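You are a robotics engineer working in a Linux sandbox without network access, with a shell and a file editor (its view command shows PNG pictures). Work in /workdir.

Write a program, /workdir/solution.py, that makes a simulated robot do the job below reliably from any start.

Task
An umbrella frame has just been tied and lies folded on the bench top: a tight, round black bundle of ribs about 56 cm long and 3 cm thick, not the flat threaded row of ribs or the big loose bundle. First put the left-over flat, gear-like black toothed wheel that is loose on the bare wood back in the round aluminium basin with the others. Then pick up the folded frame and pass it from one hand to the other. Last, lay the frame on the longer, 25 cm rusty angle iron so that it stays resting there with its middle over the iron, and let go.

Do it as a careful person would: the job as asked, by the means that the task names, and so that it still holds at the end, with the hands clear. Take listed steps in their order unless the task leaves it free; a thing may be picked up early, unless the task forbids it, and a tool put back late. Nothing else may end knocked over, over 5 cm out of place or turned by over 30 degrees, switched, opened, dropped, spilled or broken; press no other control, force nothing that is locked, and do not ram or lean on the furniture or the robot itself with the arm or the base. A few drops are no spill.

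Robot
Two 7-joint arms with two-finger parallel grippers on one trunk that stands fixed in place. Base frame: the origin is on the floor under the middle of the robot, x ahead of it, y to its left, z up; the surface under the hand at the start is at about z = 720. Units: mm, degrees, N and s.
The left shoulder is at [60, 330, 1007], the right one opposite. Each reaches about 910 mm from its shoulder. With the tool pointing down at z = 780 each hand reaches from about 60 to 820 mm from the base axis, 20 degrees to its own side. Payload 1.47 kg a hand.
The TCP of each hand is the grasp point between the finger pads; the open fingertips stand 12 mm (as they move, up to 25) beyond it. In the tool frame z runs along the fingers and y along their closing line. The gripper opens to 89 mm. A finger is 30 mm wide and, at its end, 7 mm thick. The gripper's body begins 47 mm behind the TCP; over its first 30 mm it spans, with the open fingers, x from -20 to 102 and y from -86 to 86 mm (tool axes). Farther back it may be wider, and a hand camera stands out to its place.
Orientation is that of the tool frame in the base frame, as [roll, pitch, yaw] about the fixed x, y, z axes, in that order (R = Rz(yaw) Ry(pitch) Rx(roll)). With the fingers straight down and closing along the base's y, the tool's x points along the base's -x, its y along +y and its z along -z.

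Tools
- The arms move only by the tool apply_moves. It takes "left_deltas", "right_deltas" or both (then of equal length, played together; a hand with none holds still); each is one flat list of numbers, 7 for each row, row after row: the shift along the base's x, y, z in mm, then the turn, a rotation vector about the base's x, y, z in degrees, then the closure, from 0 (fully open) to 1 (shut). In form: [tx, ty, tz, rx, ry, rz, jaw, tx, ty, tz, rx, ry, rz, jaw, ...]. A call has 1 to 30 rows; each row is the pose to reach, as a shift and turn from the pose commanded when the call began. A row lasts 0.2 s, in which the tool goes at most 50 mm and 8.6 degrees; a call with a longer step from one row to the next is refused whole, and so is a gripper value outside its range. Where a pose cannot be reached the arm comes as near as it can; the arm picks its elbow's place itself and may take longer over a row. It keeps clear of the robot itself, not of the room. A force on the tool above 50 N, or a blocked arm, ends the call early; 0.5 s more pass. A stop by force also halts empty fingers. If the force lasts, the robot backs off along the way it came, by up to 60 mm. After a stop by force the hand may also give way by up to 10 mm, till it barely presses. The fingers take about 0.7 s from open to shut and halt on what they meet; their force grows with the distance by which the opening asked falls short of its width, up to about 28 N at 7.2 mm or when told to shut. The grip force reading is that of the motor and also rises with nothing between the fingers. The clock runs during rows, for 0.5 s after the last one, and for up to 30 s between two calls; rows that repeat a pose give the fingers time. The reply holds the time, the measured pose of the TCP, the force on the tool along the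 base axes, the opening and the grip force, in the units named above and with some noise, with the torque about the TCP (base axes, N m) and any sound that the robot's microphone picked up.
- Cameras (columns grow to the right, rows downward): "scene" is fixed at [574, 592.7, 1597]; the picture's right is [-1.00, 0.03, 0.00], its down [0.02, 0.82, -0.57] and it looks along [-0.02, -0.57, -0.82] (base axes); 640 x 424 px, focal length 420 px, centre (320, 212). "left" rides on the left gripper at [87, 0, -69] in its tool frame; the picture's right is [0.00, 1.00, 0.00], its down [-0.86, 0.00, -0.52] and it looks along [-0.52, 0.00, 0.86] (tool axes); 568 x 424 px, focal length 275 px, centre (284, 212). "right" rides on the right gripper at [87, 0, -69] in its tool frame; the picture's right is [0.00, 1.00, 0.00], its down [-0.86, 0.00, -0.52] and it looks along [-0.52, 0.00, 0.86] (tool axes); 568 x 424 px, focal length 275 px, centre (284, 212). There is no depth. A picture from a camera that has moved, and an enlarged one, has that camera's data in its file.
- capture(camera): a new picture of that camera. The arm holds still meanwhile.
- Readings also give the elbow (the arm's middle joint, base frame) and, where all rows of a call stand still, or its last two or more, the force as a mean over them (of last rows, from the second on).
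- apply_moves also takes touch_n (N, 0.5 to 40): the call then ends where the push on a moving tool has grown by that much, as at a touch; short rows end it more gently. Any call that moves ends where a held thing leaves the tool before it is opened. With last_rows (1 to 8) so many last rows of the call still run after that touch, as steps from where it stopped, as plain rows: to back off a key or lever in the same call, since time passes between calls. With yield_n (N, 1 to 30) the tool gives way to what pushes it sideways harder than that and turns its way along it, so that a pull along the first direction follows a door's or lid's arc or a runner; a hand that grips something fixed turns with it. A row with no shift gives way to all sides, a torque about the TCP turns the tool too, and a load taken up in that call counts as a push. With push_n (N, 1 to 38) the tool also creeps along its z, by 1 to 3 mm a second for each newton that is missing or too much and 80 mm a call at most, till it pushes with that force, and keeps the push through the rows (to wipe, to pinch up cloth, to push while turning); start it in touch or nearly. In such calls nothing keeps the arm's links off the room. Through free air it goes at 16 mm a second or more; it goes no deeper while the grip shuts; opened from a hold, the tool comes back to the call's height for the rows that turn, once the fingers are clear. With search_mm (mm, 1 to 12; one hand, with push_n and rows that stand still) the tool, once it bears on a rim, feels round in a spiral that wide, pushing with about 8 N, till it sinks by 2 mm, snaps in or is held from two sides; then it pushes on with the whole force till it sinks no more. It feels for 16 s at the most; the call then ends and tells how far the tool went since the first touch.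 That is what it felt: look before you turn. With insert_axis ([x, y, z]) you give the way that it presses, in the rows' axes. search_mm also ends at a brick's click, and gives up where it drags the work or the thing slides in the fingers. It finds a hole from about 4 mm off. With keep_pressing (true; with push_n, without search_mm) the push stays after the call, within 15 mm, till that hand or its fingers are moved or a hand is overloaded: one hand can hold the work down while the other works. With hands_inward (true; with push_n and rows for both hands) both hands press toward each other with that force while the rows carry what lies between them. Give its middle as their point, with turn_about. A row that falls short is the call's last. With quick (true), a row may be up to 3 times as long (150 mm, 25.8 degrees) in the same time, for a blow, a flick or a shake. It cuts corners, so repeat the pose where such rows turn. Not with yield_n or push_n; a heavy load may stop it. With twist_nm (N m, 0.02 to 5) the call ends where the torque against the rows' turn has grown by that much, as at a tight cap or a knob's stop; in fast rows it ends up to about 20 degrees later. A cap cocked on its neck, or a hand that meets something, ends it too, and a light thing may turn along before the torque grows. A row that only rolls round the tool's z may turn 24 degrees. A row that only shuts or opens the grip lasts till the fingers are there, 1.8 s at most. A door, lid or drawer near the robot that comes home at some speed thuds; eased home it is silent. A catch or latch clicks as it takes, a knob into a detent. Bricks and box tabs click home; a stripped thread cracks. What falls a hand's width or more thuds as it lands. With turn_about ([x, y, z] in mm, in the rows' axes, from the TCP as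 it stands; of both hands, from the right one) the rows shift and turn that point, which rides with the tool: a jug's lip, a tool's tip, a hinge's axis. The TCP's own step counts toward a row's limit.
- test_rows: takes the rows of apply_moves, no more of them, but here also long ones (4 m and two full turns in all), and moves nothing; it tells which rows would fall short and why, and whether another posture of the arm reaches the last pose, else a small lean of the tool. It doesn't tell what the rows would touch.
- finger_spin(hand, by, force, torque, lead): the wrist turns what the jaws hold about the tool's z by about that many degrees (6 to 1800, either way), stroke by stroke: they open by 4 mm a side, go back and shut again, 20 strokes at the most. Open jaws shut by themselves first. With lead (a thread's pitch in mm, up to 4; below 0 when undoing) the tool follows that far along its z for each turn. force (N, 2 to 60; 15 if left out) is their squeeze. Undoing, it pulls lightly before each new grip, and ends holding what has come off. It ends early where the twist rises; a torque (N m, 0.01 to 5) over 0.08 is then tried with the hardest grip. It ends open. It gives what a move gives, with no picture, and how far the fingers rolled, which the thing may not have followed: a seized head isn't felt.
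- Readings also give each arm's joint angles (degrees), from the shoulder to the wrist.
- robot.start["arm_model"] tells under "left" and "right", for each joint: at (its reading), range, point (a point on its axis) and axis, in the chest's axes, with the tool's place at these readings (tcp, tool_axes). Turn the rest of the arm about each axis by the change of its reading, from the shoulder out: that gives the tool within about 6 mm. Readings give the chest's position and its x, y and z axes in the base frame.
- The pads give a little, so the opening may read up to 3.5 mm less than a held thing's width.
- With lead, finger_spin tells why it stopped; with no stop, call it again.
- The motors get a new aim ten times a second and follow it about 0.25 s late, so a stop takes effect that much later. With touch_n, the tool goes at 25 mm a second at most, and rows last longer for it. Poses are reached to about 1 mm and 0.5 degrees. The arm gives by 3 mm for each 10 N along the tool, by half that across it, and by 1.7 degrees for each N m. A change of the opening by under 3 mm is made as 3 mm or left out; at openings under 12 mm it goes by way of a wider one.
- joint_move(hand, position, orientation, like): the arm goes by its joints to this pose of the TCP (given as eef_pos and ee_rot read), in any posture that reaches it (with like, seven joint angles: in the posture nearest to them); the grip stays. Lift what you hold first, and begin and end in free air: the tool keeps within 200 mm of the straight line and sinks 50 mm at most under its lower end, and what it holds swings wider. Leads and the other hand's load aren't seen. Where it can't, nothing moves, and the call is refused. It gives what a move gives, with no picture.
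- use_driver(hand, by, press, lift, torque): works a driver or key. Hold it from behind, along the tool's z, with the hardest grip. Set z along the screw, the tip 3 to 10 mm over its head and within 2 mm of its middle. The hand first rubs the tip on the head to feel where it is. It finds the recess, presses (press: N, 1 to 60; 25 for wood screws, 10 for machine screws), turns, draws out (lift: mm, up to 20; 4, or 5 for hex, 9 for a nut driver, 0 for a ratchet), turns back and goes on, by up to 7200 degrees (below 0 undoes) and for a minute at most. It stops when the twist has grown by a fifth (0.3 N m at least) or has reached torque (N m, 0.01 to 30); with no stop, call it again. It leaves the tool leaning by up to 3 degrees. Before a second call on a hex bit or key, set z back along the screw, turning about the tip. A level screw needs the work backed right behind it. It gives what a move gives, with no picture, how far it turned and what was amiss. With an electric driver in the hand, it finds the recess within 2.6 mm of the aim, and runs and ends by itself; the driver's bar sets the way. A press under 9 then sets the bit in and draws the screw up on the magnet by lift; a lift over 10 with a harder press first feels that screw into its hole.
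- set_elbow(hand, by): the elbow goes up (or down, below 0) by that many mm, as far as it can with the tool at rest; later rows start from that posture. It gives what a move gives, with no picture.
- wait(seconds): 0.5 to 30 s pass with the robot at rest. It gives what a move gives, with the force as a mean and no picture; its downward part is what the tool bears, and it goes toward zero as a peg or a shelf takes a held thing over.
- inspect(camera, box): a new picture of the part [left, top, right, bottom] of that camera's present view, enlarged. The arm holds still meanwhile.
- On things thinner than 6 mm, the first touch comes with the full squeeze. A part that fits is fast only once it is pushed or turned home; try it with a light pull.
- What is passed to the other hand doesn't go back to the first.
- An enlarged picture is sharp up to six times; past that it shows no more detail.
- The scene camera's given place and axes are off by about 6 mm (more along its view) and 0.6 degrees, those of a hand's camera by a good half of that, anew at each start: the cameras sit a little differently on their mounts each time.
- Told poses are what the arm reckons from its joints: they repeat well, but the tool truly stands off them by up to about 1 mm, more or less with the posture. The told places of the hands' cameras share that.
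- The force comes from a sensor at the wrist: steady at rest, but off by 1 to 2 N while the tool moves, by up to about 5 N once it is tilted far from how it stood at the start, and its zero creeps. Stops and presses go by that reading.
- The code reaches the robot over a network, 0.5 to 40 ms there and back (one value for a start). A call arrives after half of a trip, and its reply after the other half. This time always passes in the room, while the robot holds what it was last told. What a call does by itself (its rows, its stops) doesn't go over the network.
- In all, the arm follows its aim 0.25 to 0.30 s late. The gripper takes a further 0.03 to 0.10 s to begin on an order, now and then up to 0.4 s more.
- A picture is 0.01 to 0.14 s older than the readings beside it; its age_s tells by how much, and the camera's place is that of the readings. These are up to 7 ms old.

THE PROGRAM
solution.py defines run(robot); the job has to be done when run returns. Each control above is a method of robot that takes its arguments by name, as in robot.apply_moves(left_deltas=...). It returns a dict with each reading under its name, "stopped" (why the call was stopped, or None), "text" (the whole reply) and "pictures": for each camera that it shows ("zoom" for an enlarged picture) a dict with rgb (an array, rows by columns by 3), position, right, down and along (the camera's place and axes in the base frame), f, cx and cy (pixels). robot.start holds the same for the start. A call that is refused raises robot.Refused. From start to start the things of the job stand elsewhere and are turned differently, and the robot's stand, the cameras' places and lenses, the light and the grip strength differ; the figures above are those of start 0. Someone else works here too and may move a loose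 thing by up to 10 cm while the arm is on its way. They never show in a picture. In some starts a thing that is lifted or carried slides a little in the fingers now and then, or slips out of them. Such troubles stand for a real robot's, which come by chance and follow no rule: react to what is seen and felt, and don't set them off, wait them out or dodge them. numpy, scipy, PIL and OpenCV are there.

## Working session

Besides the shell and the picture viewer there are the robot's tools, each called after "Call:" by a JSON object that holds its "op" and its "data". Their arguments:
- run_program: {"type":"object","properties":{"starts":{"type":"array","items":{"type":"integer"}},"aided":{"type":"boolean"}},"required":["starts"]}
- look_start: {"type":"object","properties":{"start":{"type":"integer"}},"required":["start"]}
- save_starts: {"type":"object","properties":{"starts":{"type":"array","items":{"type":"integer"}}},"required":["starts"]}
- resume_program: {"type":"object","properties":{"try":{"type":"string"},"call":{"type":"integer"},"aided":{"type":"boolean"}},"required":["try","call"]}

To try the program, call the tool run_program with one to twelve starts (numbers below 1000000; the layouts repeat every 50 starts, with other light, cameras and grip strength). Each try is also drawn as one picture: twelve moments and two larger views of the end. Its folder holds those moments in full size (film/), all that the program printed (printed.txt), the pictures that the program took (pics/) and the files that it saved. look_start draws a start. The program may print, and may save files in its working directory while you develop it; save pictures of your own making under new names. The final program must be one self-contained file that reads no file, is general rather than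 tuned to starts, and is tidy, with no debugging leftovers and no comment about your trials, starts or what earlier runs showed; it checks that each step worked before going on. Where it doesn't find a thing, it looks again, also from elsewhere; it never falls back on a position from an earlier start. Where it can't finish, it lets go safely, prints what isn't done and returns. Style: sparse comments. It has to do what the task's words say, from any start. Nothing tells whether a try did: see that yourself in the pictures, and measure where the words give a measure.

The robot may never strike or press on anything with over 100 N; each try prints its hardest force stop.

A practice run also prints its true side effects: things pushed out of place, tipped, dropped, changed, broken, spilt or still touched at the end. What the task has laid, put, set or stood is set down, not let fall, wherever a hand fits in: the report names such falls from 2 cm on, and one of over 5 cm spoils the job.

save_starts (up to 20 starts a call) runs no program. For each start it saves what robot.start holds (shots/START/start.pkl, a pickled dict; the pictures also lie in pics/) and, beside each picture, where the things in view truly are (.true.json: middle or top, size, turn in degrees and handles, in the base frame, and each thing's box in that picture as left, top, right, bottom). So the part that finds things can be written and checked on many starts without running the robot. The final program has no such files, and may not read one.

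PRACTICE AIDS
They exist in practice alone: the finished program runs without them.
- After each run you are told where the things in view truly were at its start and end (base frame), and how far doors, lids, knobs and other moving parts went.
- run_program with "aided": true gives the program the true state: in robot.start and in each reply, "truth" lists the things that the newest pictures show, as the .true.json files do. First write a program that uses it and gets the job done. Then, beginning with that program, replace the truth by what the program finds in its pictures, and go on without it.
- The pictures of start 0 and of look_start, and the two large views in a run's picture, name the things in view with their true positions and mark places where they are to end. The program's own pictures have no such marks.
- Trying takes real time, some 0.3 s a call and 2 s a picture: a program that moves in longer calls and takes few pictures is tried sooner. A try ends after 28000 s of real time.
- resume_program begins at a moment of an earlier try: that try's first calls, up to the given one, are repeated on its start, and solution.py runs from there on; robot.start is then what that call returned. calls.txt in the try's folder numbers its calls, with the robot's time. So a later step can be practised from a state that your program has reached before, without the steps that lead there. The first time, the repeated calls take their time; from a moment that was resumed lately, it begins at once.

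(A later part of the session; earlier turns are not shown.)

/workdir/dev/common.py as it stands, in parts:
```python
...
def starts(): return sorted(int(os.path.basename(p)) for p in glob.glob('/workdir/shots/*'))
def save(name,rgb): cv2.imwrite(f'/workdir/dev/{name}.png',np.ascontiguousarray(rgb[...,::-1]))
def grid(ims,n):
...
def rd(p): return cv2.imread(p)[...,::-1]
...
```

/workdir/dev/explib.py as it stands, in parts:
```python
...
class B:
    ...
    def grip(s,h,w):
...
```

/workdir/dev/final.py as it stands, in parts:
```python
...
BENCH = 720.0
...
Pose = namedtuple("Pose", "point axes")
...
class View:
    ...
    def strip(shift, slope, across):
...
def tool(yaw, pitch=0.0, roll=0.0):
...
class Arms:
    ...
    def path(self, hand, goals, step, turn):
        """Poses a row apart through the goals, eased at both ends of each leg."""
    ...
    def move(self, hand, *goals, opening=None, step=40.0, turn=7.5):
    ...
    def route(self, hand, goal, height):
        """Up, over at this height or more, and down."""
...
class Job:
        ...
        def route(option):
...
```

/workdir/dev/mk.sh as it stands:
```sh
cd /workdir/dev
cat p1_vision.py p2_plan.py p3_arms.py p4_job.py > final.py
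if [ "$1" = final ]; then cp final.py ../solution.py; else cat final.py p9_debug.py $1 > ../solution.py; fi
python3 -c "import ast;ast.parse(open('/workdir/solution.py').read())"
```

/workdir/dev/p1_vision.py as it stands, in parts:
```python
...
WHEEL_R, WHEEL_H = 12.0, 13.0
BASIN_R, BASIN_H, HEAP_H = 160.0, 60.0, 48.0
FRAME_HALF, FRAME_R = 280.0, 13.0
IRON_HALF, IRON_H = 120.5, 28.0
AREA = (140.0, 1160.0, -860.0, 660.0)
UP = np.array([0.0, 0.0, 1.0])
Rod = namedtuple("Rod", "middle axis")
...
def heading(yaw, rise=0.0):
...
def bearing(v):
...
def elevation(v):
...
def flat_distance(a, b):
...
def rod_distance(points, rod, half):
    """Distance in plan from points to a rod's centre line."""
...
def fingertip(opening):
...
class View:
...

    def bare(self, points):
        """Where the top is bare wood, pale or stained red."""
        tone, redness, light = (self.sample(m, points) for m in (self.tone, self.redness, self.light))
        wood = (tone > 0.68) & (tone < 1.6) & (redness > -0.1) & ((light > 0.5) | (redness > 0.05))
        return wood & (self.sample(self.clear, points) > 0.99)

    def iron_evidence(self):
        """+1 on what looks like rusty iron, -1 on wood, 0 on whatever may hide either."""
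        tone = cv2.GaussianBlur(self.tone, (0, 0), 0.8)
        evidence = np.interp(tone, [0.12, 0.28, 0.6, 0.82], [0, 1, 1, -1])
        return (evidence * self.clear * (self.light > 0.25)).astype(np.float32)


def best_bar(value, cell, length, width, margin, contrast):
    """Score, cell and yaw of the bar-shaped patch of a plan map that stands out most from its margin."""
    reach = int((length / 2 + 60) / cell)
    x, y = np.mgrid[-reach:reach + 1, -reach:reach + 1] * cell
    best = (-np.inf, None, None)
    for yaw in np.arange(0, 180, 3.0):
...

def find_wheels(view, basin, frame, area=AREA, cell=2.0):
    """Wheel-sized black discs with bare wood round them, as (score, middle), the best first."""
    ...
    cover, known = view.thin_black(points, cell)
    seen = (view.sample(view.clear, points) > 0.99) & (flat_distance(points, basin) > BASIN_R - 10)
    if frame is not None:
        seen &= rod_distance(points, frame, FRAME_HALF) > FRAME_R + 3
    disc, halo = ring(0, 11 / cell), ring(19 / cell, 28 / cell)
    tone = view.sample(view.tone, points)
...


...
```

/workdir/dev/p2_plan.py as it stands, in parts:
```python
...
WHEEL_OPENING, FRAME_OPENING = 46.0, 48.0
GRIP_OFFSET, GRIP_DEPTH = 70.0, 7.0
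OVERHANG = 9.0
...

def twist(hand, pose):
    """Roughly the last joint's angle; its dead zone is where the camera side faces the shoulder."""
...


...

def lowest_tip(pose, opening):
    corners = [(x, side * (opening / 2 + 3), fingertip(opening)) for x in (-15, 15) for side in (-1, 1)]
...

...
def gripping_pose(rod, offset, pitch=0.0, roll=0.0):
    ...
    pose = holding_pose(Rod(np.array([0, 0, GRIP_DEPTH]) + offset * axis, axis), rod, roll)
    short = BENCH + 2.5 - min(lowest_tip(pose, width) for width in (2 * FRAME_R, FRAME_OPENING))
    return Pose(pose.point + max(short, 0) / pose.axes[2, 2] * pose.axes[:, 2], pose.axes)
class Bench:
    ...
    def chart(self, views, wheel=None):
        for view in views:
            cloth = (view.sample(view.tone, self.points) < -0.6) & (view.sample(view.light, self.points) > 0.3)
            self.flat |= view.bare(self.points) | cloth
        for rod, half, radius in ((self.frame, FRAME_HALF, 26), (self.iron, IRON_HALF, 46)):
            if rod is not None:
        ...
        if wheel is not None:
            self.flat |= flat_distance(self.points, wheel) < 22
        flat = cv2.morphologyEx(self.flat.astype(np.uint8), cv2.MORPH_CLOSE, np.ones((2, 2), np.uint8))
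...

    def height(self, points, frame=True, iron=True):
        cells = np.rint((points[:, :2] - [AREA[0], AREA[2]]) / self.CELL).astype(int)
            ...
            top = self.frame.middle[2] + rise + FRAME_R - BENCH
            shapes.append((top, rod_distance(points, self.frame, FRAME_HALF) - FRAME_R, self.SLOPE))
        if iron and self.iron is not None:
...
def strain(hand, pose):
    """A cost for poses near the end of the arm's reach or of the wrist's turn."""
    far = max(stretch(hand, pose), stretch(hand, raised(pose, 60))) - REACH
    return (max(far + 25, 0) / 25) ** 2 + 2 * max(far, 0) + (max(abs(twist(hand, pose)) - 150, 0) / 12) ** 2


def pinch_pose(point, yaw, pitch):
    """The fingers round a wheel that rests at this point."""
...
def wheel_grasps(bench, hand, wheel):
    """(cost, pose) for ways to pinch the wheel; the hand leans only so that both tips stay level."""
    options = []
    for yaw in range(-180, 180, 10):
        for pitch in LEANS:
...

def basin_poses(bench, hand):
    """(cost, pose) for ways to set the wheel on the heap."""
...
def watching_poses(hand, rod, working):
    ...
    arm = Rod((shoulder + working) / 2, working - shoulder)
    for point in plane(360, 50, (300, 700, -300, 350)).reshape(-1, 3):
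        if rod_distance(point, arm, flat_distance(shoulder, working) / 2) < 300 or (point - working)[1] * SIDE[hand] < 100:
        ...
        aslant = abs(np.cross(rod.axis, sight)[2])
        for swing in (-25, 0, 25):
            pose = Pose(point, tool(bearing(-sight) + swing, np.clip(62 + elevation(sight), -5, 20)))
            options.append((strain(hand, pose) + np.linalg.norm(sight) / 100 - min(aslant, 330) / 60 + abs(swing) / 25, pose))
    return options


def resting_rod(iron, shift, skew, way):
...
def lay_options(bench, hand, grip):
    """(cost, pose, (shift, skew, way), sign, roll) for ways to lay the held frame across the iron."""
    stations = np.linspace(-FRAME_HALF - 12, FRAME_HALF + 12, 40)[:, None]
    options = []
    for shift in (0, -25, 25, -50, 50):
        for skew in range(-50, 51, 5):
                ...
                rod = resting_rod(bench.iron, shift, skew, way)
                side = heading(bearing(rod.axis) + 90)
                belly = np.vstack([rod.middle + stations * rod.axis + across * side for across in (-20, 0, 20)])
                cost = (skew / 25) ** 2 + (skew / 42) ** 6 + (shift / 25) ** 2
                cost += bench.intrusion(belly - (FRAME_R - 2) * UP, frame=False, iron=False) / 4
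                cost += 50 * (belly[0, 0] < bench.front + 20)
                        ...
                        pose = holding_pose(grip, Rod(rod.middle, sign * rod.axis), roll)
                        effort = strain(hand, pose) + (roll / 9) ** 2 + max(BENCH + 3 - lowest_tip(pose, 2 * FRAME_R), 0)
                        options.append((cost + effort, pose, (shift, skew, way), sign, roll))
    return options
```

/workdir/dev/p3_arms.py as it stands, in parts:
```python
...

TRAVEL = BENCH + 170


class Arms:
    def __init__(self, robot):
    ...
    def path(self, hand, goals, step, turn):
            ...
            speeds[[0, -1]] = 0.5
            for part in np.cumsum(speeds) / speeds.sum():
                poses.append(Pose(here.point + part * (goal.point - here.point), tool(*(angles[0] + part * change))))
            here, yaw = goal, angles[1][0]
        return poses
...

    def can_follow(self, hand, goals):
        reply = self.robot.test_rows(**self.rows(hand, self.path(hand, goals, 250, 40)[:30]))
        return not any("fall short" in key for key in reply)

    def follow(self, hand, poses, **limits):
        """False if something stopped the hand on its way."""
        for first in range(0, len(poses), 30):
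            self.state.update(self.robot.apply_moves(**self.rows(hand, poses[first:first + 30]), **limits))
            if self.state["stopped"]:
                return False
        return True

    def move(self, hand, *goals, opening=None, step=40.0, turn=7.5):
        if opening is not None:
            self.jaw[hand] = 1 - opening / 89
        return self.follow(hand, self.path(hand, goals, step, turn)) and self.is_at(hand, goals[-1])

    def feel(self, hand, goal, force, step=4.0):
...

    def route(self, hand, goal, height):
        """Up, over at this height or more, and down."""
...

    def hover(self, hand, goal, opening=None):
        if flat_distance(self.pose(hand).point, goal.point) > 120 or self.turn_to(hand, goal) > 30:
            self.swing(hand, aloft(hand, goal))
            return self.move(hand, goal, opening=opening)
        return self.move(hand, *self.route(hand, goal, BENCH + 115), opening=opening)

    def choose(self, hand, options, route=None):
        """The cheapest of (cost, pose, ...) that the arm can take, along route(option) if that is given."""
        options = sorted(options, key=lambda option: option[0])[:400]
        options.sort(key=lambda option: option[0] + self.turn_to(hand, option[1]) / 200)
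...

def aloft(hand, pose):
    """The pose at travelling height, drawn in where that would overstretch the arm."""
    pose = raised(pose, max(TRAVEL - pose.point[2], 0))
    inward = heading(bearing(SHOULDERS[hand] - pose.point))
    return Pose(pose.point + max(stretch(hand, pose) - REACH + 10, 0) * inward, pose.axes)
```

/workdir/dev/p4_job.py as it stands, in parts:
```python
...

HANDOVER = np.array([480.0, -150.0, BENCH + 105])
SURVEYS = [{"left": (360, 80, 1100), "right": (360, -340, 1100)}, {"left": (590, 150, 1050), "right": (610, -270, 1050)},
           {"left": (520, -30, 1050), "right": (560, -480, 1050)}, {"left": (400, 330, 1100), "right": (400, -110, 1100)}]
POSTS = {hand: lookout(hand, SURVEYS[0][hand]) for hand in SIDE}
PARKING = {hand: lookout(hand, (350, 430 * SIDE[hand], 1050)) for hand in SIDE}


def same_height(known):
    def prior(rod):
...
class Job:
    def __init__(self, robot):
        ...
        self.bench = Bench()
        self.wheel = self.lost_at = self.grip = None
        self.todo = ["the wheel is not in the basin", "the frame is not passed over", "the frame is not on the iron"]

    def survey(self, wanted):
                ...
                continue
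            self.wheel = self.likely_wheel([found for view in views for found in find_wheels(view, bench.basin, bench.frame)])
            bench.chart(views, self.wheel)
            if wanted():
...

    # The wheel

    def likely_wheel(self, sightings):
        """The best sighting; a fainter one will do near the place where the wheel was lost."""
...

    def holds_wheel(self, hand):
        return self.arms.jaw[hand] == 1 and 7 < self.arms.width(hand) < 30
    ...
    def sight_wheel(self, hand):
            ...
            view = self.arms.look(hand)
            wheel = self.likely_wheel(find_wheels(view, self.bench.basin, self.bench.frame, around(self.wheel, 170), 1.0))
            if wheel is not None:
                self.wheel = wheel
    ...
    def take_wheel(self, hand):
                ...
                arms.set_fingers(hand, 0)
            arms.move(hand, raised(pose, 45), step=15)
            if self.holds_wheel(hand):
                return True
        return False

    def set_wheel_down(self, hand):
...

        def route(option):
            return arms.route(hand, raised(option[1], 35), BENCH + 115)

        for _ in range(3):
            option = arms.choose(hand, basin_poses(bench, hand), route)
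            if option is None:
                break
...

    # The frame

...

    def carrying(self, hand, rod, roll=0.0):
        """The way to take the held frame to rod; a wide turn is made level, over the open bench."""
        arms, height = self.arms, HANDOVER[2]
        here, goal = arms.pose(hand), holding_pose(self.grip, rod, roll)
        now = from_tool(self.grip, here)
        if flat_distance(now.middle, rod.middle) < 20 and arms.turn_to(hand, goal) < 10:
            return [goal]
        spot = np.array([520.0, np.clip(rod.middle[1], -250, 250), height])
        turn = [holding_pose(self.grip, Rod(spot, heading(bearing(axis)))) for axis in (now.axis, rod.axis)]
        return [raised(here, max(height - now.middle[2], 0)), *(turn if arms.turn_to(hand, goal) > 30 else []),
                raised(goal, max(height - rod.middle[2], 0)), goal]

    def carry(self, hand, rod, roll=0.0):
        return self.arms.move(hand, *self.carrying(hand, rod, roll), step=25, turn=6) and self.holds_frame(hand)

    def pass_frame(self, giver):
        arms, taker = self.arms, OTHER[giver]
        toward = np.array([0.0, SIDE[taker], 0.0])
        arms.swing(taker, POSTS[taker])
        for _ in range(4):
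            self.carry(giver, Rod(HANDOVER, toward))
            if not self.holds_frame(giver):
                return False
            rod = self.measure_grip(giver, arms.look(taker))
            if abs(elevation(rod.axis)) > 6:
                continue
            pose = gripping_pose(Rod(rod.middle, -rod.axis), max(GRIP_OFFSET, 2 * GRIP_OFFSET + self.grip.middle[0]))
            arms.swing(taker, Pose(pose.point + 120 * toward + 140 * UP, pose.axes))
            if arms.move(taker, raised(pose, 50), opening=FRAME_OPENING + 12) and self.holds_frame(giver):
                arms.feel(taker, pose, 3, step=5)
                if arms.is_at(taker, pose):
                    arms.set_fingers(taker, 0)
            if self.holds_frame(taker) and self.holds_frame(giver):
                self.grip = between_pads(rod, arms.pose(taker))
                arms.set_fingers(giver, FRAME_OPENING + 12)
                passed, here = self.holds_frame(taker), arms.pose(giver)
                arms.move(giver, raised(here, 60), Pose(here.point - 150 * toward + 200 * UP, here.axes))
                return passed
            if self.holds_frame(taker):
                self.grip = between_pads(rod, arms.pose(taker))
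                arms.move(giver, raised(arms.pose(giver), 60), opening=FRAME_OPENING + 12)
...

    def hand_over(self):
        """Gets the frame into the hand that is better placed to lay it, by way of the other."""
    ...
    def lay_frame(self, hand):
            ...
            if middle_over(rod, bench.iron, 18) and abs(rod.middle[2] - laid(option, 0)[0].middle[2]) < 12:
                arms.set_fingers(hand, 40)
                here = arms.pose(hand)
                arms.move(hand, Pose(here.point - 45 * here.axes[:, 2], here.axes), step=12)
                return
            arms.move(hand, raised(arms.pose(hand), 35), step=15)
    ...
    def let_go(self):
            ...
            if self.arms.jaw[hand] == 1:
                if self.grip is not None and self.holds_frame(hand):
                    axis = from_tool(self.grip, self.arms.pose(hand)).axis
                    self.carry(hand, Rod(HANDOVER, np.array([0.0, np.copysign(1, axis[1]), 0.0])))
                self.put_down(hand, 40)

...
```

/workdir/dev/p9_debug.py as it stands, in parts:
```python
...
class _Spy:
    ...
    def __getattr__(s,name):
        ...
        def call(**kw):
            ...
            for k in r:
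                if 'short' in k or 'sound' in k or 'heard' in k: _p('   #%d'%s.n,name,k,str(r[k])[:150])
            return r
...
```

```bash
cd /workdir/dev; cut -c1-200 ../runs/010_start0/log.txt | grep -v '^left\|chest'; ls ../runs/010_start0/pics; python3 -c "
from common import *
ps=sorted(glob.glob('../runs/010_start0/pics/*right.png'))[-3:]
save('g0',grid([rd(p) for p in ps],2))"
```

```text
clock: 36.7
right_eef_pos: [597.8, 196.7, 791.8]
right_ee_rot: [-179.9, -16.1, 49.7]
right_wrist_force: [-0.1, 0.1, 1.0]
right_mean force: [-0.08, 0.13, 1.1]
right_wrist_torque: [-0.01, 0.05, 0.01]
right_grip_width: 34.1
right_gripper_force: 0.1
right_joint angles: [44.2, 58.4, -0.3, 62.2, 2.8, 43.3, -7.4]
right_elbow: [259.0, -137.0, 1116.2]
right joints allow a turn about the tool's z of: [200.0, -190.0]
{'name': 'fallen notch', 'centre': [607.0, 201.0, 774.0], 'size': [24.0, 24.0, 13.0], 'yaw': 111.0, 'tilt': 35, 'foot_top_z': [759.0, 789.0]}
clock: 38.4
right_eef_pos: [589.6, 186.7, 835.2]
right_ee_rot: [-179.9, -16.1, 49.7]
right_wrist_force: [0.3, 0.1, 0.3]
right_wrist_torque: [-0.01, 0.07, 0.01]
right_grip_width: 34.1
right_gripper_force: 0.2
right_joint angles: [44.0, 51.3, -0.2, 67.7, 2.6, 45.0, -7.4]
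right_elbow: [248.1, -148.0, 1149.2]
right joints allow a turn about the tool's z of: [200.0, -190.0]
{'name': 'fallen notch', 'centre': [599.0, 191.0, 817.0], 'size': [24.0, 24.0, 13.0], 'yaw': 113.0, 'tilt': 37, 'foot_top_z': [802.0, 832.0]}
{'name': 'fallen notch', 'centre': [599.0, 191.0, 866.0], 'size': [24.0, 24.0, 13.0], 'yaw': 113.0, 'tilt': 37, 'foot_top_z': [851.0, 882.0]}
END across 56.0 along 200.8 z 733 skew 43 tilt 0 wheel r 76 z 866
033_right.json
033_right.png
035_right.json
035_right.png
037_right.json
037_right.png
```

View /workdir/dev/g0.png

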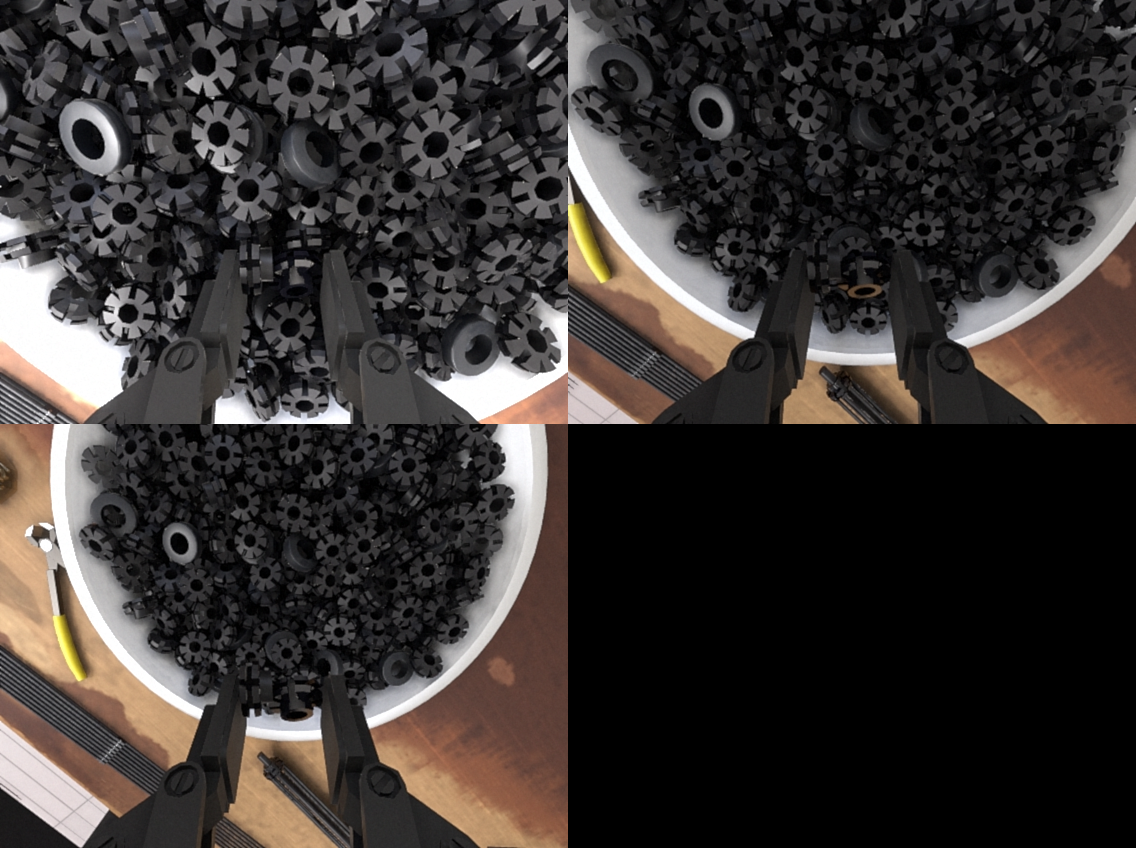

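```bash
cd /workdir/dev; cat > e_rel.py <<'EOF'


def _run(robot):
    arms = Arms(robot)
    h='right'
    arms.jaw[h]=1
    goal=Pose(np.array([597.3,197.3,798.1+35]),tool(50,-16))
    r=arms.route(h,goal,BENCH+115)
    _p(_fmt(r)); ps=arms.path(h,r,30,7.5); _p(len(ps),_fmt(ps))
    _p(arms.move(h,*r,step=30)); _p(arms.state['text'])
EOF
sh mk.sh e_rel.py
```

```text
(no output)
```

Call:
{"op": "resume_program", "data": {"try": "009_start0", "call": 16, "aided": true}}

```text
start 0: the program ran to its end; ended at 26 s after 1 calls; force stops 0; side effects: fallen notch0 is still touched; picture: runs/011_start0/film.png
truly, at the start (base frame, mm): fallen notch middle [771.0, -120.0, 726.0], turned -131.0 degrees; aluminium basin middle [650.0, 248.0, 750.0], turned -90.0 degrees; folded umbrella frame middle [490.0, -170.0, 733.0], turned -90.0 degrees; angle iron rest middle [675.0, -266.0, 734.0], turned 137.0 degrees; threaded umbrella rib middle [372.0, 171.0, 722.0], turned 95.0 degrees; threaded umbrella rib middle [368.0, 170.0, 722.0], turned 95.0 degrees; threaded umbrella rib middle [377.0, 171.0, 722.0], turned 95.0 degrees; threaded umbrella rib middle [363.0, 170.0, 722.0], turned 95.0 degrees; threaded umbrella rib middle [382.0, 171.0, 722.0], turned 95.0 degrees; threaded umbrella rib middle [358.0, 169.0, 722.0], turned 95.0 degrees; threaded umbrella rib middle [387.0, 172.0, 722.0], turned 95.0 degrees; threaded umbrella rib middle [353.0, 169.0, 722.0], turned 95.0 degrees; stretcher middle [360.0, 314.0, 724.0], turned to -0.0 degrees (shut 0.0, open 165.0); stretcher middle [355.0, 314.0, 724.0], turned to -0.0 degrees (shut 0.0, open 165.0); stretcher middle [365.0, 315.0, 724.0], turned to -0.0 degrees (shut 0.0, open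 165.0); stretcher middle [350.0, 313.0, 724.0], turned to -0.0 degrees (shut 0.0, open 165.0)
truly, at the end (base frame, mm): fallen notch middle [687.0, 25.0, 810.0], turned 176.0 degrees; aluminium basin middle [650.0, 248.0, 750.0], turned -90.0 degrees; folded umbrella frame middle [490.0, -170.0, 733.0], turned -90.0 degrees; angle iron rest middle [675.0, -266.0, 734.0], turned 137.0 degrees; stretcher middle [360.0, 314.0, 724.0], turned to -0.0 degrees (shut 0.0, open 165.0); stretcher middle [365.0, 315.0, 724.0], turned to -0.0 degrees (shut 0.0, open 165.0); stretcher middle [355.0, 314.0, 724.0], turned to -0.0 degrees (shut 0.0, open 165.0); stretcher middle [370.0, 315.0, 724.0], turned to -0.0 degrees (shut 0.0, open 165.0); stretcher middle [350.0, 313.0, 724.0], turned to -0.0 degrees (shut 0.0, open 165.0); stretcher middle [375.0, 315.0, 724.0], turned to -0.0 degrees (shut 0.0, open 165.0); stretcher middle [346.0, 313.0, 724.0], turned to -0.0 degrees (shut 0.0, open 165.0); stretcher middle [341.0, 313.0, 724.0], turned to -0.0 degrees (shut 0.0, open 165.0); clear rivet box middle [474.0, 464.0, 732.0], turned -98.0 degrees; handle of the yellow long-shanked nippers middle [445.0, 331.0, 725.0], turned to 15.0 degrees (shut 0.0, open 15.0); threaded umbrella rib middle [387.0, 172.0, 722.0], turned 95.0 degrees; threaded umbrella rib middle [382.0, 171.0, 722.0], turned 95.0 degrees
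truly, parts that move: stretcher turns from 0 (shut) to 165 (open) degrees: -0 at the start, -0 to -0 on the way, -0 at the end; stretcher turns from 0 (shut) to 165 (open) degrees: -0 at the start, -0 to -0 on the way, -0 at the end; stretcher turns from 0 (shut) to 165 (open) degrees: -0 at the start, -0 to -0 on the way, -0 at the end; stretcher turns from 0 (shut) to 165 (open) degrees: -0 at the start, -0 to -0 on the way, -0 at the end; stretcher turns from 0 (shut) to 165 (open) degrees: -0 at the start, -0 to -0 on the way, -0 at the end; stretcher turns from 0 (shut) to 165 (open) degrees: -0 at the start, -0 to -0 on the way, -0 at the end; handle of the yellow long-shanked nippers turns from 0 (shut) to 15 (open) degrees: 15 at the start, 15 to 15 on the way, 15 at the end; stretcher turns from 0 (shut) to 165 (open) degrees: -0 at the start, -0 to -0 on the way, -0 at the end
```

```bash
cd /workdir; cut -c1-1500 runs/011_start0/log.txt
```

```text
(Pose([ 767.7 -119.7  835. ] [-180.   16.  170.]) Pose([597.3 197.3 835. ] [180. -16.  50.]) Pose([597.3 197.3 833.1] [180. -16.  50.]))
27 (Pose([ 767.7 -119.7  804.9] [-180.   16.  170.]) Pose([ 767.7 -119.7  825. ] [-180.   16.  170.]) Pose([ 767.7 -119.7  835. ] [-180.   16.  170.]) Pose([ 763.6 -112.2  835. ] [-180.   15.  167.]) Pose([755.5 -97.1 835. ] [-180.   14.  162.]) Pose([747.4 -82.  835. ] [-180.   12.  156.]) Pose([739.3 -66.9 835. ] [-180.   11.  150.]) Pose([731.2 -51.8 835. ] [-180.    9.  144.]) Pose([723.1 -36.7 835. ] [-180.    7.  139.]) Pose([715.  -21.6 835. ] [-180.    6.  133.]) Pose([706.8  -6.5 835. ] [-180.    4.  127.]) Pose([698.7   8.6 835. ] [-180.    3.  121.]) Pose([690.6  23.7 835. ] [-180.    1.  116.]) Pose([682.5  38.8 835. ] [-180.   -0.  110.]) Pose([674.4  53.9 835. ] [-180.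   -2.  104.]) Pose([666.3  69.  835. ] [-180.   -3.   99.]) Pose([658.2  84.1 835. ] [-180.   -5.   93.]) Pose([650.   99.2 835. ] [-180.   -6.   87.]) Pose([641.9 114.3 835. ] [-180.   -8.   81.]) Pose([633.8 129.4 835. ] [-180.   -9.   76.]) Pose([625.7 144.5 835. ] [-180.  -11.   70.]) Pose([617.6 159.6 835. ] [-180.  -12.   64.]) Pose([609.5 174.7 835. ] [-180.  -14.   59.]) Pose([601.4 189.8 835. ] [-180.  -15.   53.]) Pose([597.3 197.3 835. ] [180. -16.  50.]) Pose([597.3 197.3 834. ] [180. -16.  50.]) Pose([597.3 197.3 833.1] [180. -16.  50.]))
False
clock: 26.3
left_eef_pos: [350.8, 429.2, 1049.8]
left_ee_rot: [179.9, 0.1, -141.1]
left_wrist_force: [-0.2, 0.1, 0.2]
left_wrist_torque: [-0.02, -0.02, 0.01]
left_grip_width: 88.9
left_gripper_force: 0.1
left_joint angles: [-16.1, -33.9, -2.0, 133.9, -1.2, 80.0, -158.6]
left_elbow: [-56.0, 298.1, 1278.9]
right_eef_pos: [688.9, 22.3, 834.3]
right_ee_rot: [179.7, 1.6, 115.8]
right_wrist_force: [0.1, -0.2, 0.2]
right_wrist_torque: [0.02, 0.02, 0.0]
right_grip_width: 23.5
right_gripper_force: 28.2
right_joint angles: [30.1, 76.3, -1.7, 17.4, 0.1, 86.1, -86.1]
right_elbow: [317.9, -183.1, 1024.9]
right hand out of reach, approached as far as the arm can: row 14 (row 14: the arm is stretched; short by 18.0 mm and 6.0 degrees)
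right joints allow a turn about the tool's z of: [260.0, -90.0]
chest position: [0.1, 0.2, 1007.0]
chest axes: [[1.0, 0.0, 0.0], [0.0, 1.0, 0.0], [0.0, 0.0, 1.0]]
```

```bash
cd /workdir/dev; python3 - <<'EOF'
s=open('p1_vision.py').read()
s=s.replace('''    def bare(self, points):
        """Where the top is bare wood, pale or stained red."""
        tone, redness, light = (self.sample(m, points) for m in (self.tone, self.redness, self.light))
        wood = (tone > 0.68) & (tone < 1.6) & (redness > -0.1) & ((light > 0.5) | (redness > 0.05))
        return wood & (self.sample(self.clear, points) > 0.99)
''','''    def bare(self, points):
        """Where the top is plainly bare: pale or red-stained wood, or blue cloth."""
        tone, redness, light = (self.sample(m, points) for m in (self.tone, self.redness, self.light))
        wood = (tone > 0.68) & (tone < 1.6) & (redness > -0.1) & ((light > 0.5) | (redness > 0.05))
        cloth = (tone < -0.6) & (light > 0.3)
        steep = flat_distance(points, self.position) < 1.6 * (self.position[2] - BENCH)
        return (wood | cloth) & steep & (self.sample(self.clear, points) > 0.99)

    def behind(self, solids, points, cell):
        """The cells of a level plane that convex solids, given by their corners, hide from this camera."""
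        hidden = np.zeros(points.shape[:2], np.uint8)
        for corners in solids:
            rays = corners - self.position
            cast = self.position + rays * (points[0, 0, 2] - self.position[2]) / np.minimum(rays[:, 2:], -5)
            cells = np.rint((cast - points[0, 0])[:, 1::-1] / cell).astype(np.int32)
            cv2.fillConvexPoly(hidden, cv2.convexHull(cells), 1)
        return hidden > 0
''')
s=s.replace('''def find_wheels(view, basin, frame, area=AREA, cell=2.0):''','''def find_wheels(view, solids, area=AREA, cell=2.0):''')
s=s.replace('''    seen = (view.sample(view.clear, points) > 0.99) & (flat_distance(points, basin) > BASIN_R - 10)
    if frame is not None:
        seen &= rod_distance(points, frame, FRAME_HALF) > FRAME_R + 3
''','''    seen = (view.sample(view.clear, points) > 0.99) & ~view.behind(solids, points, cell)
''')
s=s.replace('''    for _ in range(3):
        at = peak(score)
        if score[at] < 0.4:''','''    for _ in range(4):
        at = peak(score)
        if score[at] < 0.3:''')
open('p1_vision.py','w').write(s)

s=open('p2_plan.py').read()
s=s.replace('GRIP_OFFSET, GRIP_DEPTH = 70.0, 7.0','GRIP_OFFSET, GRIP_DEPTH = 70.0, 2.0')
s=s.replace('''def twist(hand, pose):''','''def drawn_in(hand, pose, reach):
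    inward = heading(bearing(SHOULDERS[hand] - pose.point))
    return Pose(pose.point + max(stretch(hand, pose) - reach, 0) * inward, pose.axes)


def twist(hand, pose):''')
s=s.replace('''def lowest_tip(pose, opening):''','''def frame_outline(rod):
    """Points on the frame's underside, with a margin."""
    stations = np.linspace(-FRAME_HALF - 12, FRAME_HALF + 12, 40)[:, None]
    side = heading(bearing(rod.axis) + 90)
    return np.vstack([rod.middle + stations * rod.axis + across * side for across in (-20, 0, 20)]) - FRAME_R * UP


def lowest_tip(pose, opening):''')
s=s.replace('short = BENCH + 2.5 - min(','short = BENCH + 2 - min(')
s=s.replace('''            cloth = (view.sample(view.tone, self.points) < -0.6) & (view.sample(view.light, self.points) > 0.3)
            self.flat |= view.bare(self.points) | cloth
''','''            self.flat |= view.bare(self.points)
''')
s=s.replace('''        for rod, half, radius in ((self.frame, FRAME_HALF, 26), (self.iron, IRON_HALF, 46)):''','''        for rod, half, radius in ((self.frame, FRAME_HALF, 28), (self.iron, IRON_HALF, 46)):''')
s=s.replace('''            self.flat |= flat_distance(self.points, wheel) < 22''','''            self.flat |= flat_distance(self.points, wheel) < 24''')
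s=s.replace('''    def height(self, points, frame=True, iron=True):''','''    def solids(self):
        """The corners of the basin, the frame and the iron."""
        circle = np.array([heading(angle) for angle in range(0, 360, 10)])
        solids = [np.vstack([self.basin + BASIN_R * circle, self.basin + (BASIN_R - 35) * circle - BASIN_H * UP])]
        for rod, half, section in ((self.frame, FRAME_HALF, (FRAME_R + 2) * circle[:, :2]),
                                   (self.iron, IRON_HALF, [(0, 2), (-30, -IRON_H), (30, -IRON_H)])):
            if rod is not None:
                across = np.array(section) @ [heading(bearing(rod.axis) + 90), UP]
                solids.append(np.vstack([rod.middle + end * rod.axis + across for end in (-half - 3, half + 3)]))
        return solids

    def height(self, points, frame=True, iron=True):''')
s=s.replace('rod_distance(points, self.frame, FRAME_HALF) - FRAME_R, self.SLOPE))','rod_distance(points, self.frame, FRAME_HALF) - FRAME_R, 3.5))')
s=s.replace('''    """A cost for poses near the end of the arm's reach or of the wrist's turn."""
    far = max(stretch(hand, pose), stretch(hand, raised(pose, 60))) - REACH
    return (max(far + 25, 0) / 25) ** 2 + 2 * max(far, 0) + (max(abs(twist(hand, pose)) - 150, 0) / 12) ** 2
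''','''    """A cost for poses near the end of the arm's reach or of the wrist's turn, or under the other arm."""
    far = max(stretch(hand, pose), stretch(hand, raised(pose, 60))) - REACH
    across = max(380 - flat_distance(pose.point, SHOULDERS[OTHER[hand]]), 0)
    turned = max(abs(twist(hand, pose)) - 150, 0)
    return (max(far + 25, 0) / 25) ** 2 + 2 * max(far, 0) + (turned / 12) ** 2 + (across / 40) ** 2
''')
i=s.index('def pinch_pose'); j=s.index('def basin_poses')
s=s[:i]+'''def pinch_pose(point, yaw, pitch, aside=0.0):
    """The fingers round a wheel that rests at this point; leaning fingers take it with their lower corners."""
    pose = Pose(point, tool(yaw, pitch))
    corner = np.sign(pitch) * np.interp(abs(pitch), [0, 16, 30], [0, 7, 10])
    tip = (aside + corner) * -heading(yaw) + fingertip(2 * WHEEL_R) * pose.axes[:, 2]
    return Pose(point - tip * [1, 1, 0] + (point[2] + 1.5 - lowest_tip(pose, 2 * WHEEL_R)) * UP, pose.axes)


def wheel_grasps(bench, hand, wheel):
    """(cost, pose) for ways to pinch the wheel; the hand leans only so that both tips stay level."""
    options = []
    for yaw in range(-180, 180, 10):
        for pitch, aside in [(pitch, 0) for pitch in LEANS] + [(0, aside) for aside in (-8, -5, 5, 8)]:
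            pose = pinch_pose(np.array([wheel[0], wheel[1], BENCH]), yaw, pitch, aside)
            cost = strain(hand, pose) + (pitch / 14) ** 2 + (pitch / 23) ** 4 + (aside / 6) ** 2
            options.append((cost + bench.intrusion(hand_outline(pose, WHEEL_OPENING)) / 2, pose))
    return options


'''+s[j:]
s=s.replace('''    for point in plane(360, 50, (300, 700, -300, 350)).reshape(-1, 3):''','''    for point in plane(360, 50, (300, 700, -550, 400)).reshape(-1, 3):''')
s=s.replace('''        for swing in (-25, 0, 25):
            pose = Pose(point, tool(bearing(-sight) + swing, np.clip(62 + elevation(sight), -5, 20)))
            options.append((strain(hand, pose) + np.linalg.norm(sight) / 100 - min(aslant, 330) / 60 + abs(swing) / 25, pose))
''','''        for swing in (-25, 0, 25):
            for pitch in (0, 10, 20):
                pose = Pose(point, tool(bearing(-sight) + swing, pitch))
                cost = np.linalg.norm(sight) / 100 - min(aslant, 300) / 60 + abs(swing) / 25
                options.append((cost + strain(hand, pose) + ((66 + elevation(sight) - pitch) / 15) ** 2, pose))
''')
s=s.replace('''    stations = np.linspace(-FRAME_HALF - 12, FRAME_HALF + 12, 40)[:, None]
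    options = []
    for shift''','''    options = []
    for shift''')
s=s.replace('''                side = heading(bearing(rod.axis) + 90)
                belly = np.vstack([rod.middle + stations * rod.axis + across * side for across in (-20, 0, 20)])
''','''                belly = frame_outline(rod)
''')
s=s.replace('belly - (FRAME_R - 2) * UP, frame=False','belly + 2 * UP, frame=False')
s=s.replace('''                        effort = strain(hand, pose) + (roll / 9) ** 2 + max(BENCH + 3 - lowest_tip(pose, 2 * FRAME_R), 0)
''','''                        effort = strain(hand, pose) + (roll / 9) ** 2
                        if cost + effort < 30:
                            effort += bench.intrusion(hand_outline(pose, 40) - 2 * UP, frame=False) / 3
''')
open('p2_plan.py','w').write(s)

s=open('p3_arms.py').read()
s=s.replace('''            for part in np.cumsum(speeds) / speeds.sum():
                poses.append(Pose(here.point + part * (goal.point - here.point), tool(*(angles[0] + part * change))))
''','''            reach = max(REACH - 10, stretch(hand, here), stretch(hand, goal))
            for part in np.cumsum(speeds) / speeds.sum():
                pose = Pose(here.point + part * (goal.point - here.point), tool(*(angles[0] + part * change)))
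                poses.append(drawn_in(hand, pose, reach))
''')
s=s.replace('''    def can_follow(self, hand, goals):
        reply = self.robot.test_rows(**self.rows(hand, self.path(hand, goals, 250, 40)[:30]))
''','''    def can_follow(self, hand, poses):
        reply = self.robot.test_rows(**self.rows(hand, poses[::-int(np.ceil(len(poses) / 30))][::-1]))
''')
s=s.replace('''            if self.state["stopped"]:
                return False
        return True

    def move(self, hand, *goals, opening=None, step=40.0, turn=7.5):
        if opening is not None:
            self.jaw[hand] = 1 - opening / 89
        return self.follow(hand, self.path(hand, goals, step, turn)) and self.is_at(hand, goals[-1])
''','''            if self.state["stopped"] or not self.is_at(hand, poses[first:first + 30][-1]):
                return False
        return True

    def move(self, hand, *goals, opening=None, step=36.0, turn=7.0):
        if opening is not None:
            self.jaw[hand] = 1 - opening / 89
        return self.follow(hand, self.path(hand, goals, step, turn))

    def draw_back(self, hand, by, opening=None):
        here = self.pose(hand)
        self.move(hand, Pose(here.point - by * here.axes[:, 2], here.axes), opening=opening, step=10)
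''')
s=s.replace('''        """False if something stopped the hand on its way."""''','''        """False if the hand was stopped or fell short."""''')
i=s.index('    def route(self'); j=s.index('    def choose(self')
s=s[:i]+'''    def hover(self, hand, goal, opening=None):
        here, over = self.pose(hand), []
        if flat_distance(here.point, goal.point) > 120 or self.turn_to(hand, goal) > 30:
            self.swing(hand, aloft(hand, goal))
        elif flat_distance(here.point, goal.point) > 20:
            over = [raised(pose, max(BENCH + 115 - pose.point[2], 0)) for pose in (here, goal)]
        return self.move(hand, *over, goal, opening=opening)

'''+s[j:]
i=s.index('def aloft(')
s=s[:i].rstrip()+'\n'
s=s.replace('''class Arms:''','''def aloft(hand, pose):
    return drawn_in(hand, raised(pose, max(TRAVEL - pose.point[2], 0)), REACH - 10)


class Arms:''').replace('TRAVEL = BENCH + 170\n','TRAVEL = BENCH + 170\n')
open('p3_arms.py','w').write(s)

s=open('p4_job.py').read()
s=s.replace('''HANDOVER = np.array([480.0, -150.0, BENCH + 105])
''','''CARRY = BENCH + FRAME_R + 62
TURNING = {"left": np.array([480.0, -60.0, CARRY]), "right": np.array([520.0, -270.0, CARRY])}
''')
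s=s.replace('''POSTS = {hand: lookout(hand, SURVEYS[0][hand]) for hand in SIDE}
PARKING = {hand: lookout(hand, (350, 430 * SIDE[hand], 1050)) for hand in SIDE}''','''PARKING = {hand: lookout(hand, (320, 520 * SIDE[hand], 1050)) for hand in SIDE}''')
s=s.replace('''            self.wheel = self.likely_wheel([found for view in views for found in find_wheels(view, bench.basin, bench.frame)])
''','''            self.wheel = likely_wheel([found for view in views for found in find_wheels(view, bench.solids())], self.lost_at, 150)
''')
i=s.index('    def likely_wheel'); j=s.index('    def holds_wheel')
s=s[:i]+s[j:]
s=s.replace('''def same_height(known):''','''def likely_wheel(sightings, expected, leeway):
    """The best sighting; near the expected place a fainter one will do."""
    rated = [(score + 0.3 * (expected is not None and flat_distance(middle, expected) < leeway), middle)
             for score, middle in sightings]
    score, middle = max(rated, key=lambda found: found[0], default=(0, None))
    return middle if score > 0.75 else None


def same_height(known):''')
s=s.replace('''            wheel = self.likely_wheel(find_wheels(view, self.bench.basin, self.bench.frame, around(self.wheel, 170), 1.0))
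''','''            wheel = likely_wheel(find_wheels(view, self.bench.solids(), around(self.wheel, 170), 1.0), self.wheel, 25)
''')
s=s.replace('''    # The wheel

''','''    def skim(self, hand, goals, outline, margin):
        """Poses through the goals, raised as far as outline(pose) needs to pass over the things on the bench."""
        arms = self.arms
        poses = arms.path(hand, goals, 20, 5)
        levels = []
        for pose in poses:
            points = outline(pose)
            tops = np.minimum(self.bench.height(points, frame=self.grip is None), BENCH + BASIN_H + 8)
            levels.append(pose.point[2] + max((tops - points[:, 2]).max() + margin, 0))
        levels = np.maximum.accumulate(levels)
        for k in range(len(levels) - 1, 0, -1):
            levels[k - 1] = max(levels[k - 1], levels[k] - 15)
        here = arms.pose(hand)
        rise = arms.path(hand, [raised(here, levels[0] - poses[0].point[2])], 15, 5)
        return rise + [raised(pose, level - pose.point[2]) for pose, level in zip(poses, levels)]

    # The wheel

''')
s=s.replace('''            arms.move(hand, raised(pose, 45), step=15)
            if self.holds_wheel(hand):
                return True
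''','''            if self.holds_wheel(hand) and arms.move(hand, raised(pose, 12), step=8) and self.holds_wheel(hand):
                return True
            arms.move(hand, raised(pose, 45), opening=WHEEL_OPENING, step=15)
''')
i=s.index('        def route(option):'); j=s.index('    # The frame')
s=s[:i]+'''        def outline(pose):
            return np.vstack([hand_outline(pose, opening) for opening in (24, 70)])

        def route(option):
            return self.skim(hand, [option[1]], outline, 14)

        for _ in range(3):
            option = arms.choose(hand, basin_poses(bench, hand), route)
            if option is None:
                break
            arrived = arms.follow(hand, route(option))
            if not self.holds_wheel(hand):
                return False
            basin = find_basin([arms.look(hand), arms.look("scene")])
            if basin is not None and flat_distance(basin, bench.basin) > 25:
                bench.basin = basin
            elif arrived:
                return self.put_down(hand)
        option = arms.choose(hand, relay_poses(bench, hand), route)
        if option:
            arms.follow(hand, route(option))
        self.put_down(hand)
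        return False

    def put_down(self, hand):
        """Lowers what the hand holds until it rests and lets go; False if it was gone before."""
        arms = self.arms
        here = arms.pose(hand)
        if arms.width(hand) > 7:
            arms.feel(hand, raised(here, BENCH - 2 - lowest_tip(here, arms.width(hand))), 2, step=2.5)
        held = arms.width(hand) > 7
        # Opening on while rising frees pieces of the heap that may wedge between the fingers.
        arms.set_fingers(hand, 40)
        arms.draw_back(hand, 10, opening=66)
        arms.draw_back(hand, 40, opening=89)
        return held

'''+s[j:]
i=s.index('    def carrying('); j=s.index('    def hand_over(')
s=s[:i]+'''    def carrying(self, hand, rod, roll=0.0):
        """The way to take the held frame over rod's place; a wide turn is made level, over the open bench."""
        arms = self.arms
        goals = [holding_pose(self.grip, rod, roll)]
        if arms.turn_to(hand, goals[0]) > 30:
            goals[:0] = [holding_pose(self.grip, Rod(TURNING[hand], heading(bearing(axis))))
                         for axis in (from_tool(self.grip, arms.pose(hand)).axis, rod.axis)]
        return self.skim(hand, goals, lambda pose: frame_outline(from_tool(self.grip, pose)), 28)

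    def carry(self, hand, rod, roll=0.0):
        return self.arms.follow(hand, self.carrying(hand, rod, roll)) and self.holds_frame(hand)

    def present(self, hand, toward):
        """Holds the frame level and square in front of the robot, close to where it is."""
        middle = from_tool(self.grip, self.arms.pose(hand)).middle
        rod = Rod(np.array([*np.clip(middle[:2], [390, -230], [520, -110]), CARRY]), np.array([0.0, toward, 0.0]))
        self.carry(hand, rod)
        return self.holds_frame(hand)

    def pass_frame(self, giver):
        arms, taker = self.arms, OTHER[giver]
        away = np.array([0.0, 120.0 * SIDE[taker], 0.0])
        for _ in range(4):
            if not self.present(giver, SIDE[taker]):
                return False
            self.watch(taker, from_tool(self.grip, arms.pose(giver)), arms.pose(giver).point)
            rod = self.measure_grip(giver, arms.look(taker))
            if abs(elevation(rod.axis)) > 4 or not self.holds_frame(giver):
                continue
            pose = gripping_pose(Rod(rod.middle, -rod.axis), max(GRIP_OFFSET, 2 * GRIP_OFFSET + self.grip.middle[0]))
            beside = Pose(pose.point + away + 150 * UP, pose.axes)
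            arms.swing(taker, beside)
            if arms.move(taker, raised(pose, 50), opening=FRAME_OPENING + 12) and self.holds_frame(giver):
                arms.feel(taker, pose, 3, step=5)
                if arms.is_at(taker, pose):
                    arms.set_fingers(taker, 0)
            if self.holds_frame(taker):
                self.grip = between_pads(rod, arms.pose(taker))
                arms.set_fingers(giver, FRAME_OPENING + 12)
                passed, here = self.holds_frame(taker), arms.pose(giver)
                arms.move(giver, raised(here, 60), Pose(here.point - away + 200 * UP, here.axes))
                return passed
            arms.set_fingers(taker, FRAME_OPENING + 12)
            arms.move(taker, raised(pose, 50), beside)
        return False

'''+s[j:]
s=s.replace('''                arms.set_fingers(hand, 40)
                here = arms.pose(hand)
                arms.move(hand, Pose(here.point - 45 * here.axes[:, 2], here.axes), step=12)
                return''','''                arms.set_fingers(hand, 40)
                arms.draw_back(hand, 50)
                return''')
s=s.replace('''                if self.grip is not None and self.holds_frame(hand):
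                    axis = from_tool(self.grip, self.arms.pose(hand)).axis
                    self.carry(hand, Rod(HANDOVER, np.array([0.0, np.copysign(1, axis[1]), 0.0])))
                self.put_down(hand, 40)''','''                if self.grip is not None and self.holds_frame(hand):
                    self.present(hand, np.copysign(1, from_tool(self.grip, self.arms.pose(hand)).axis[1]))
                self.put_down(hand)''')
open('p4_job.py','w').write(s)
s=open('p9_debug.py').read()
s=s.replace("if 'short' in k or","if 'short' in k or 'reach' in k or")
open('p9_debug.py','w').write(s)
EOF
sh mk.sh; cat > t6.py <<'EOF'
from tv import *
exec(open('p2_plan.py').read())
np.set_printoptions(precision=1,suppress=True,linewidth=200)
for p in (-30,-16,0,8,16,30):
    P=pinch_pose(np.array([0,0,720.]),180,p)
    print(p,P.point,P.point+np.array([[-15,0,24.9],[15,0,24.9]])@P.axes.T)
for s in starts():
    V,S,T=views(s); V=V[-4:]
    b=Bench(); b.basin=find_basin(V); b.iron=find_iron(V); b.frame=find_frame(V,b.iron)
    W=sorted([w for v in V for w in find_wheels(v,b.solids())],key=lambda w:-w[0]); tw=np.array(T['fallen notch']['centre'])
    good=[w for w in W if flat_distance(w[1],tw)<15]; bad=[w for w in W if flat_distance(w[1],tw)>=15]
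    b.chart(V,good[0][1]) 
    print(s,b.front,good and ('%.2f'%good[0][0],(good[0][1]-tw)[:2]),bad and ('%.2f'%bad[0][0],bad[0][1][:2].round()))
EOF
python3 t6.py | sed 's/array//g'
```

```text
-30 [ 22.5  -0.  750.6] [[ 23.   -0.  721.5]
 [ -3.    0.  736.5]]
-16 [ 13.9  -0.  749.6] [[ 21.4  -0.  721.5]
 [ -7.4   0.  729.8]]
0 [ -0.   -0.  746.4] [[ 15.   -0.  721.5]
 [-15.    0.  721.5]]
8 [ -7.   -0.  748.3] [[ 11.4  -0.  725.7]
 [-18.4   0.  721.5]]
16 [-13.9  -0.  749.6] [[  7.4  -0.  729.8]
 [-21.4   0.  721.5]]
30 [-22.5  -0.  750.6] [[  3.   -0.  736.5]
 [-23.    0.  721.5]]
0 308.0 ('0.98', ([-3. ,  8.2])) ('0.64', ([489., 380.]))
1 244.0 ('0.97', ([ 6.5, -2.5])) ('0.64', ([396., 364.]))
2 228.0 ('0.98', ([ 5.4, -1.5])) ('0.64', ([385., 418.]))
3 260.0 ('0.97', ([ 0.2, -2.2])) ('0.63', ([436., 376.]))
4 252.0 ('0.98', ([1.6, 3.9])) ('0.63', ([438., 384.]))
5 256.0 ('0.96', ([ 2.4, -5. ])) ('0.66', ([440., 391.]))
6 248.0 ('0.99', ([-0.1, -0.9])) ('0.64', ([439., 379.]))
7 300.0 ('0.93', ([1.2, 5.3])) ('0.66', ([491., 377.]))
8 304.0 ('0.99', ([2.4, 4.3])) ('0.62', ([488., 422.]))
9 228.0 ('0.95', ([-5. ,  3.2])) ('0.66', ([384., 331.]))
10 268.0 ('0.92', ([-2. ,  4.8])) ('0.64', ([437., 332.]))
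11 324.0 ('0.95', ([-0.1,  4.2])) ('0.62', ([489., 381.]))
12 256.0 ('0.98', ([0.7, 5.7])) ('0.65', ([439., 390.]))
13 252.0 ('0.97', ([1.9, 0.4])) ('0.62', ([435., 427.]))
14 308.0 ('0.97', ([ 3.2, -5.3])) ('0.64', ([490., 327.]))
15 252.0 ('0.94', ([ 3.2, -2. ])) ('0.64', ([443., 430.]))
16 312.0 ('0.96', ([0.6, 0.4])) ('0.64', ([441., 427.]))
17 260.0 ('0.93', ([-4.3,  3.3])) ('0.65', ([390., 333.]))
18 328.0 ('0.98', ([ 8. , -2.1])) ('0.64', ([438., 429.]))
19 228.0 ('0.97', ([-0.2,  2.6])) ('0.66', ([389., 381.]))
20 296.0 ('0.97', ([-7.2, -6.8])) ('0.63', ([439., 430.]))
21 332.0 ('0.97', ([ 0.3, -3.3])) ('0.65', ([494., 383.]))
22 336.0 ('0.98', ([-0.7,  5.8])) ('0.65', ([389., 431.]))
23 252.0 ('0.99', ([-0.3, -7.5])) ('0.64', ([385., 326.]))
24 252.0 ('0.95', ([5.3, 6.6])) ('0.62', ([436., 334.]))
25 228.0 ('0.97', ([ 5.3, -2.2])) ('0.66', ([387., 374.]))
26 256.0 ('0.95', ([ 4.7, -6.4])) ('0.63', ([435., 337.]))
27 256.0 ('0.98', ([ 6.7, -2.1])) ('0.65', ([390., 327.]))
28 304.0 ('0.97', ([-3.1,  6.7])) ('0.65', ([388., 383.]))
29 304.0 ('0.97', ([-2. , -6.8])) ('0.66', ([487., 382.]))
```

```bash
cd /workdir/dev; python3 - <<'EOF'
s=open('p2_plan.py').read()
s=s.replace('tip = (aside + corner) * -heading(yaw) +','tip = (aside + corner) * heading(yaw) +')
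open('p2_plan.py','w').write(s)
s=open('p4_job.py').read()
i=s.index('def likely_wheel'); j=s.index('def same_height')
s=s[:i]+s[j:]
s=s.replace('''        self.wheel = self.lost_at = self.grip = None
''','''        self.wheel = self.lost_at = self.grip = None
        self.lookalikes = []
''')
s=s.replace('''            self.wheel = likely_wheel([found for view in views for found in find_wheels(view, bench.solids())], self.lost_at, 150)
''','''            sightings = [found for view in views for found in find_wheels(view, bench.solids())]
            self.wheel = self.likely_wheel(sightings, self.lost_at, 180)
            if self.wheel is not None and not self.lookalikes:
                self.lookalikes = [middle for _, middle in sightings if flat_distance(middle, self.wheel) > 40]
''')
s=s.replace('''    def holds_wheel(self''','''    def likely_wheel(self, sightings, expected, leeway):
        """The best sighting; near the expected place a fainter one will do, unless it was there all along."""
        best, wheel = 0.75, None
        for score, middle in sightings:
            if expected is not None and flat_distance(middle, expected) < leeway:
                score += 0.3 * all(flat_distance(middle, other) > 20 for other in self.lookalikes)
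            if score > best:
                best, wheel = score, middle
        return wheel

    def holds_wheel(self''')
s=s.replace('wheel = likely_wheel(find_wheels','wheel = self.likely_wheel(find_wheels')
open('p4_job.py','w').write(s)
EOF
sh mk.sh; python3 t6.py 2>&1 | head -12; cat > sm.py <<'EOF'
import sys,glob,re
# summary of the notable events in a batch
for d in sorted(glob.glob(f'/workdir/runs/{sys.argv[1]}_start*'),key=lambda p:int(p.split('start')[1])):
    L=open(d+'/log.txt').read().splitlines()
    n=lambda k:sum(k in l for l in L)
    print(d.split('/')[-1],'surveys',n(' survey '),'wheel tries',n('sight_wheel'),'takes',n(' take_frame'),'measures',n('measure_grip'),'|',L[-1][:90] if L[-1].startswith('END') else '')
    for l in L:
        if any(k in l for k in ('REFUSED','left the tool','heard','reach','short',' swing ','Traceback','Error')) or ('stop ' in l and 'touch' not in l) or ('-> False' in l) or ('choose' in l and '-> None' in l): print('     ',l.strip()[:190])
EOF
```

```text
-30 [  2.5  -0.  750.6] [[  3.   -0.  721.5]
 [-23.    0.  736.5]]
-16 [ -0.1  -0.  749.6] [[  7.4  -0.  721.5]
 [-21.4   0.  729.8]]
0 [ -0.   -0.  746.4] [[ 15.   -0.  721.5]
 [-15.    0.  721.5]]
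8 [  0.   -0.  748.3] [[ 18.4  -0.  725.7]
 [-11.4   0.  721.5]]
16 [  0.1  -0.  749.6] [[ 21.4  -0.  729.8]
 [ -7.4   0.  721.5]]
30 [ -2.5  -0.  750.6] [[ 23.   -0.  736.5]
 [ -3.    0.  721.5]]
```

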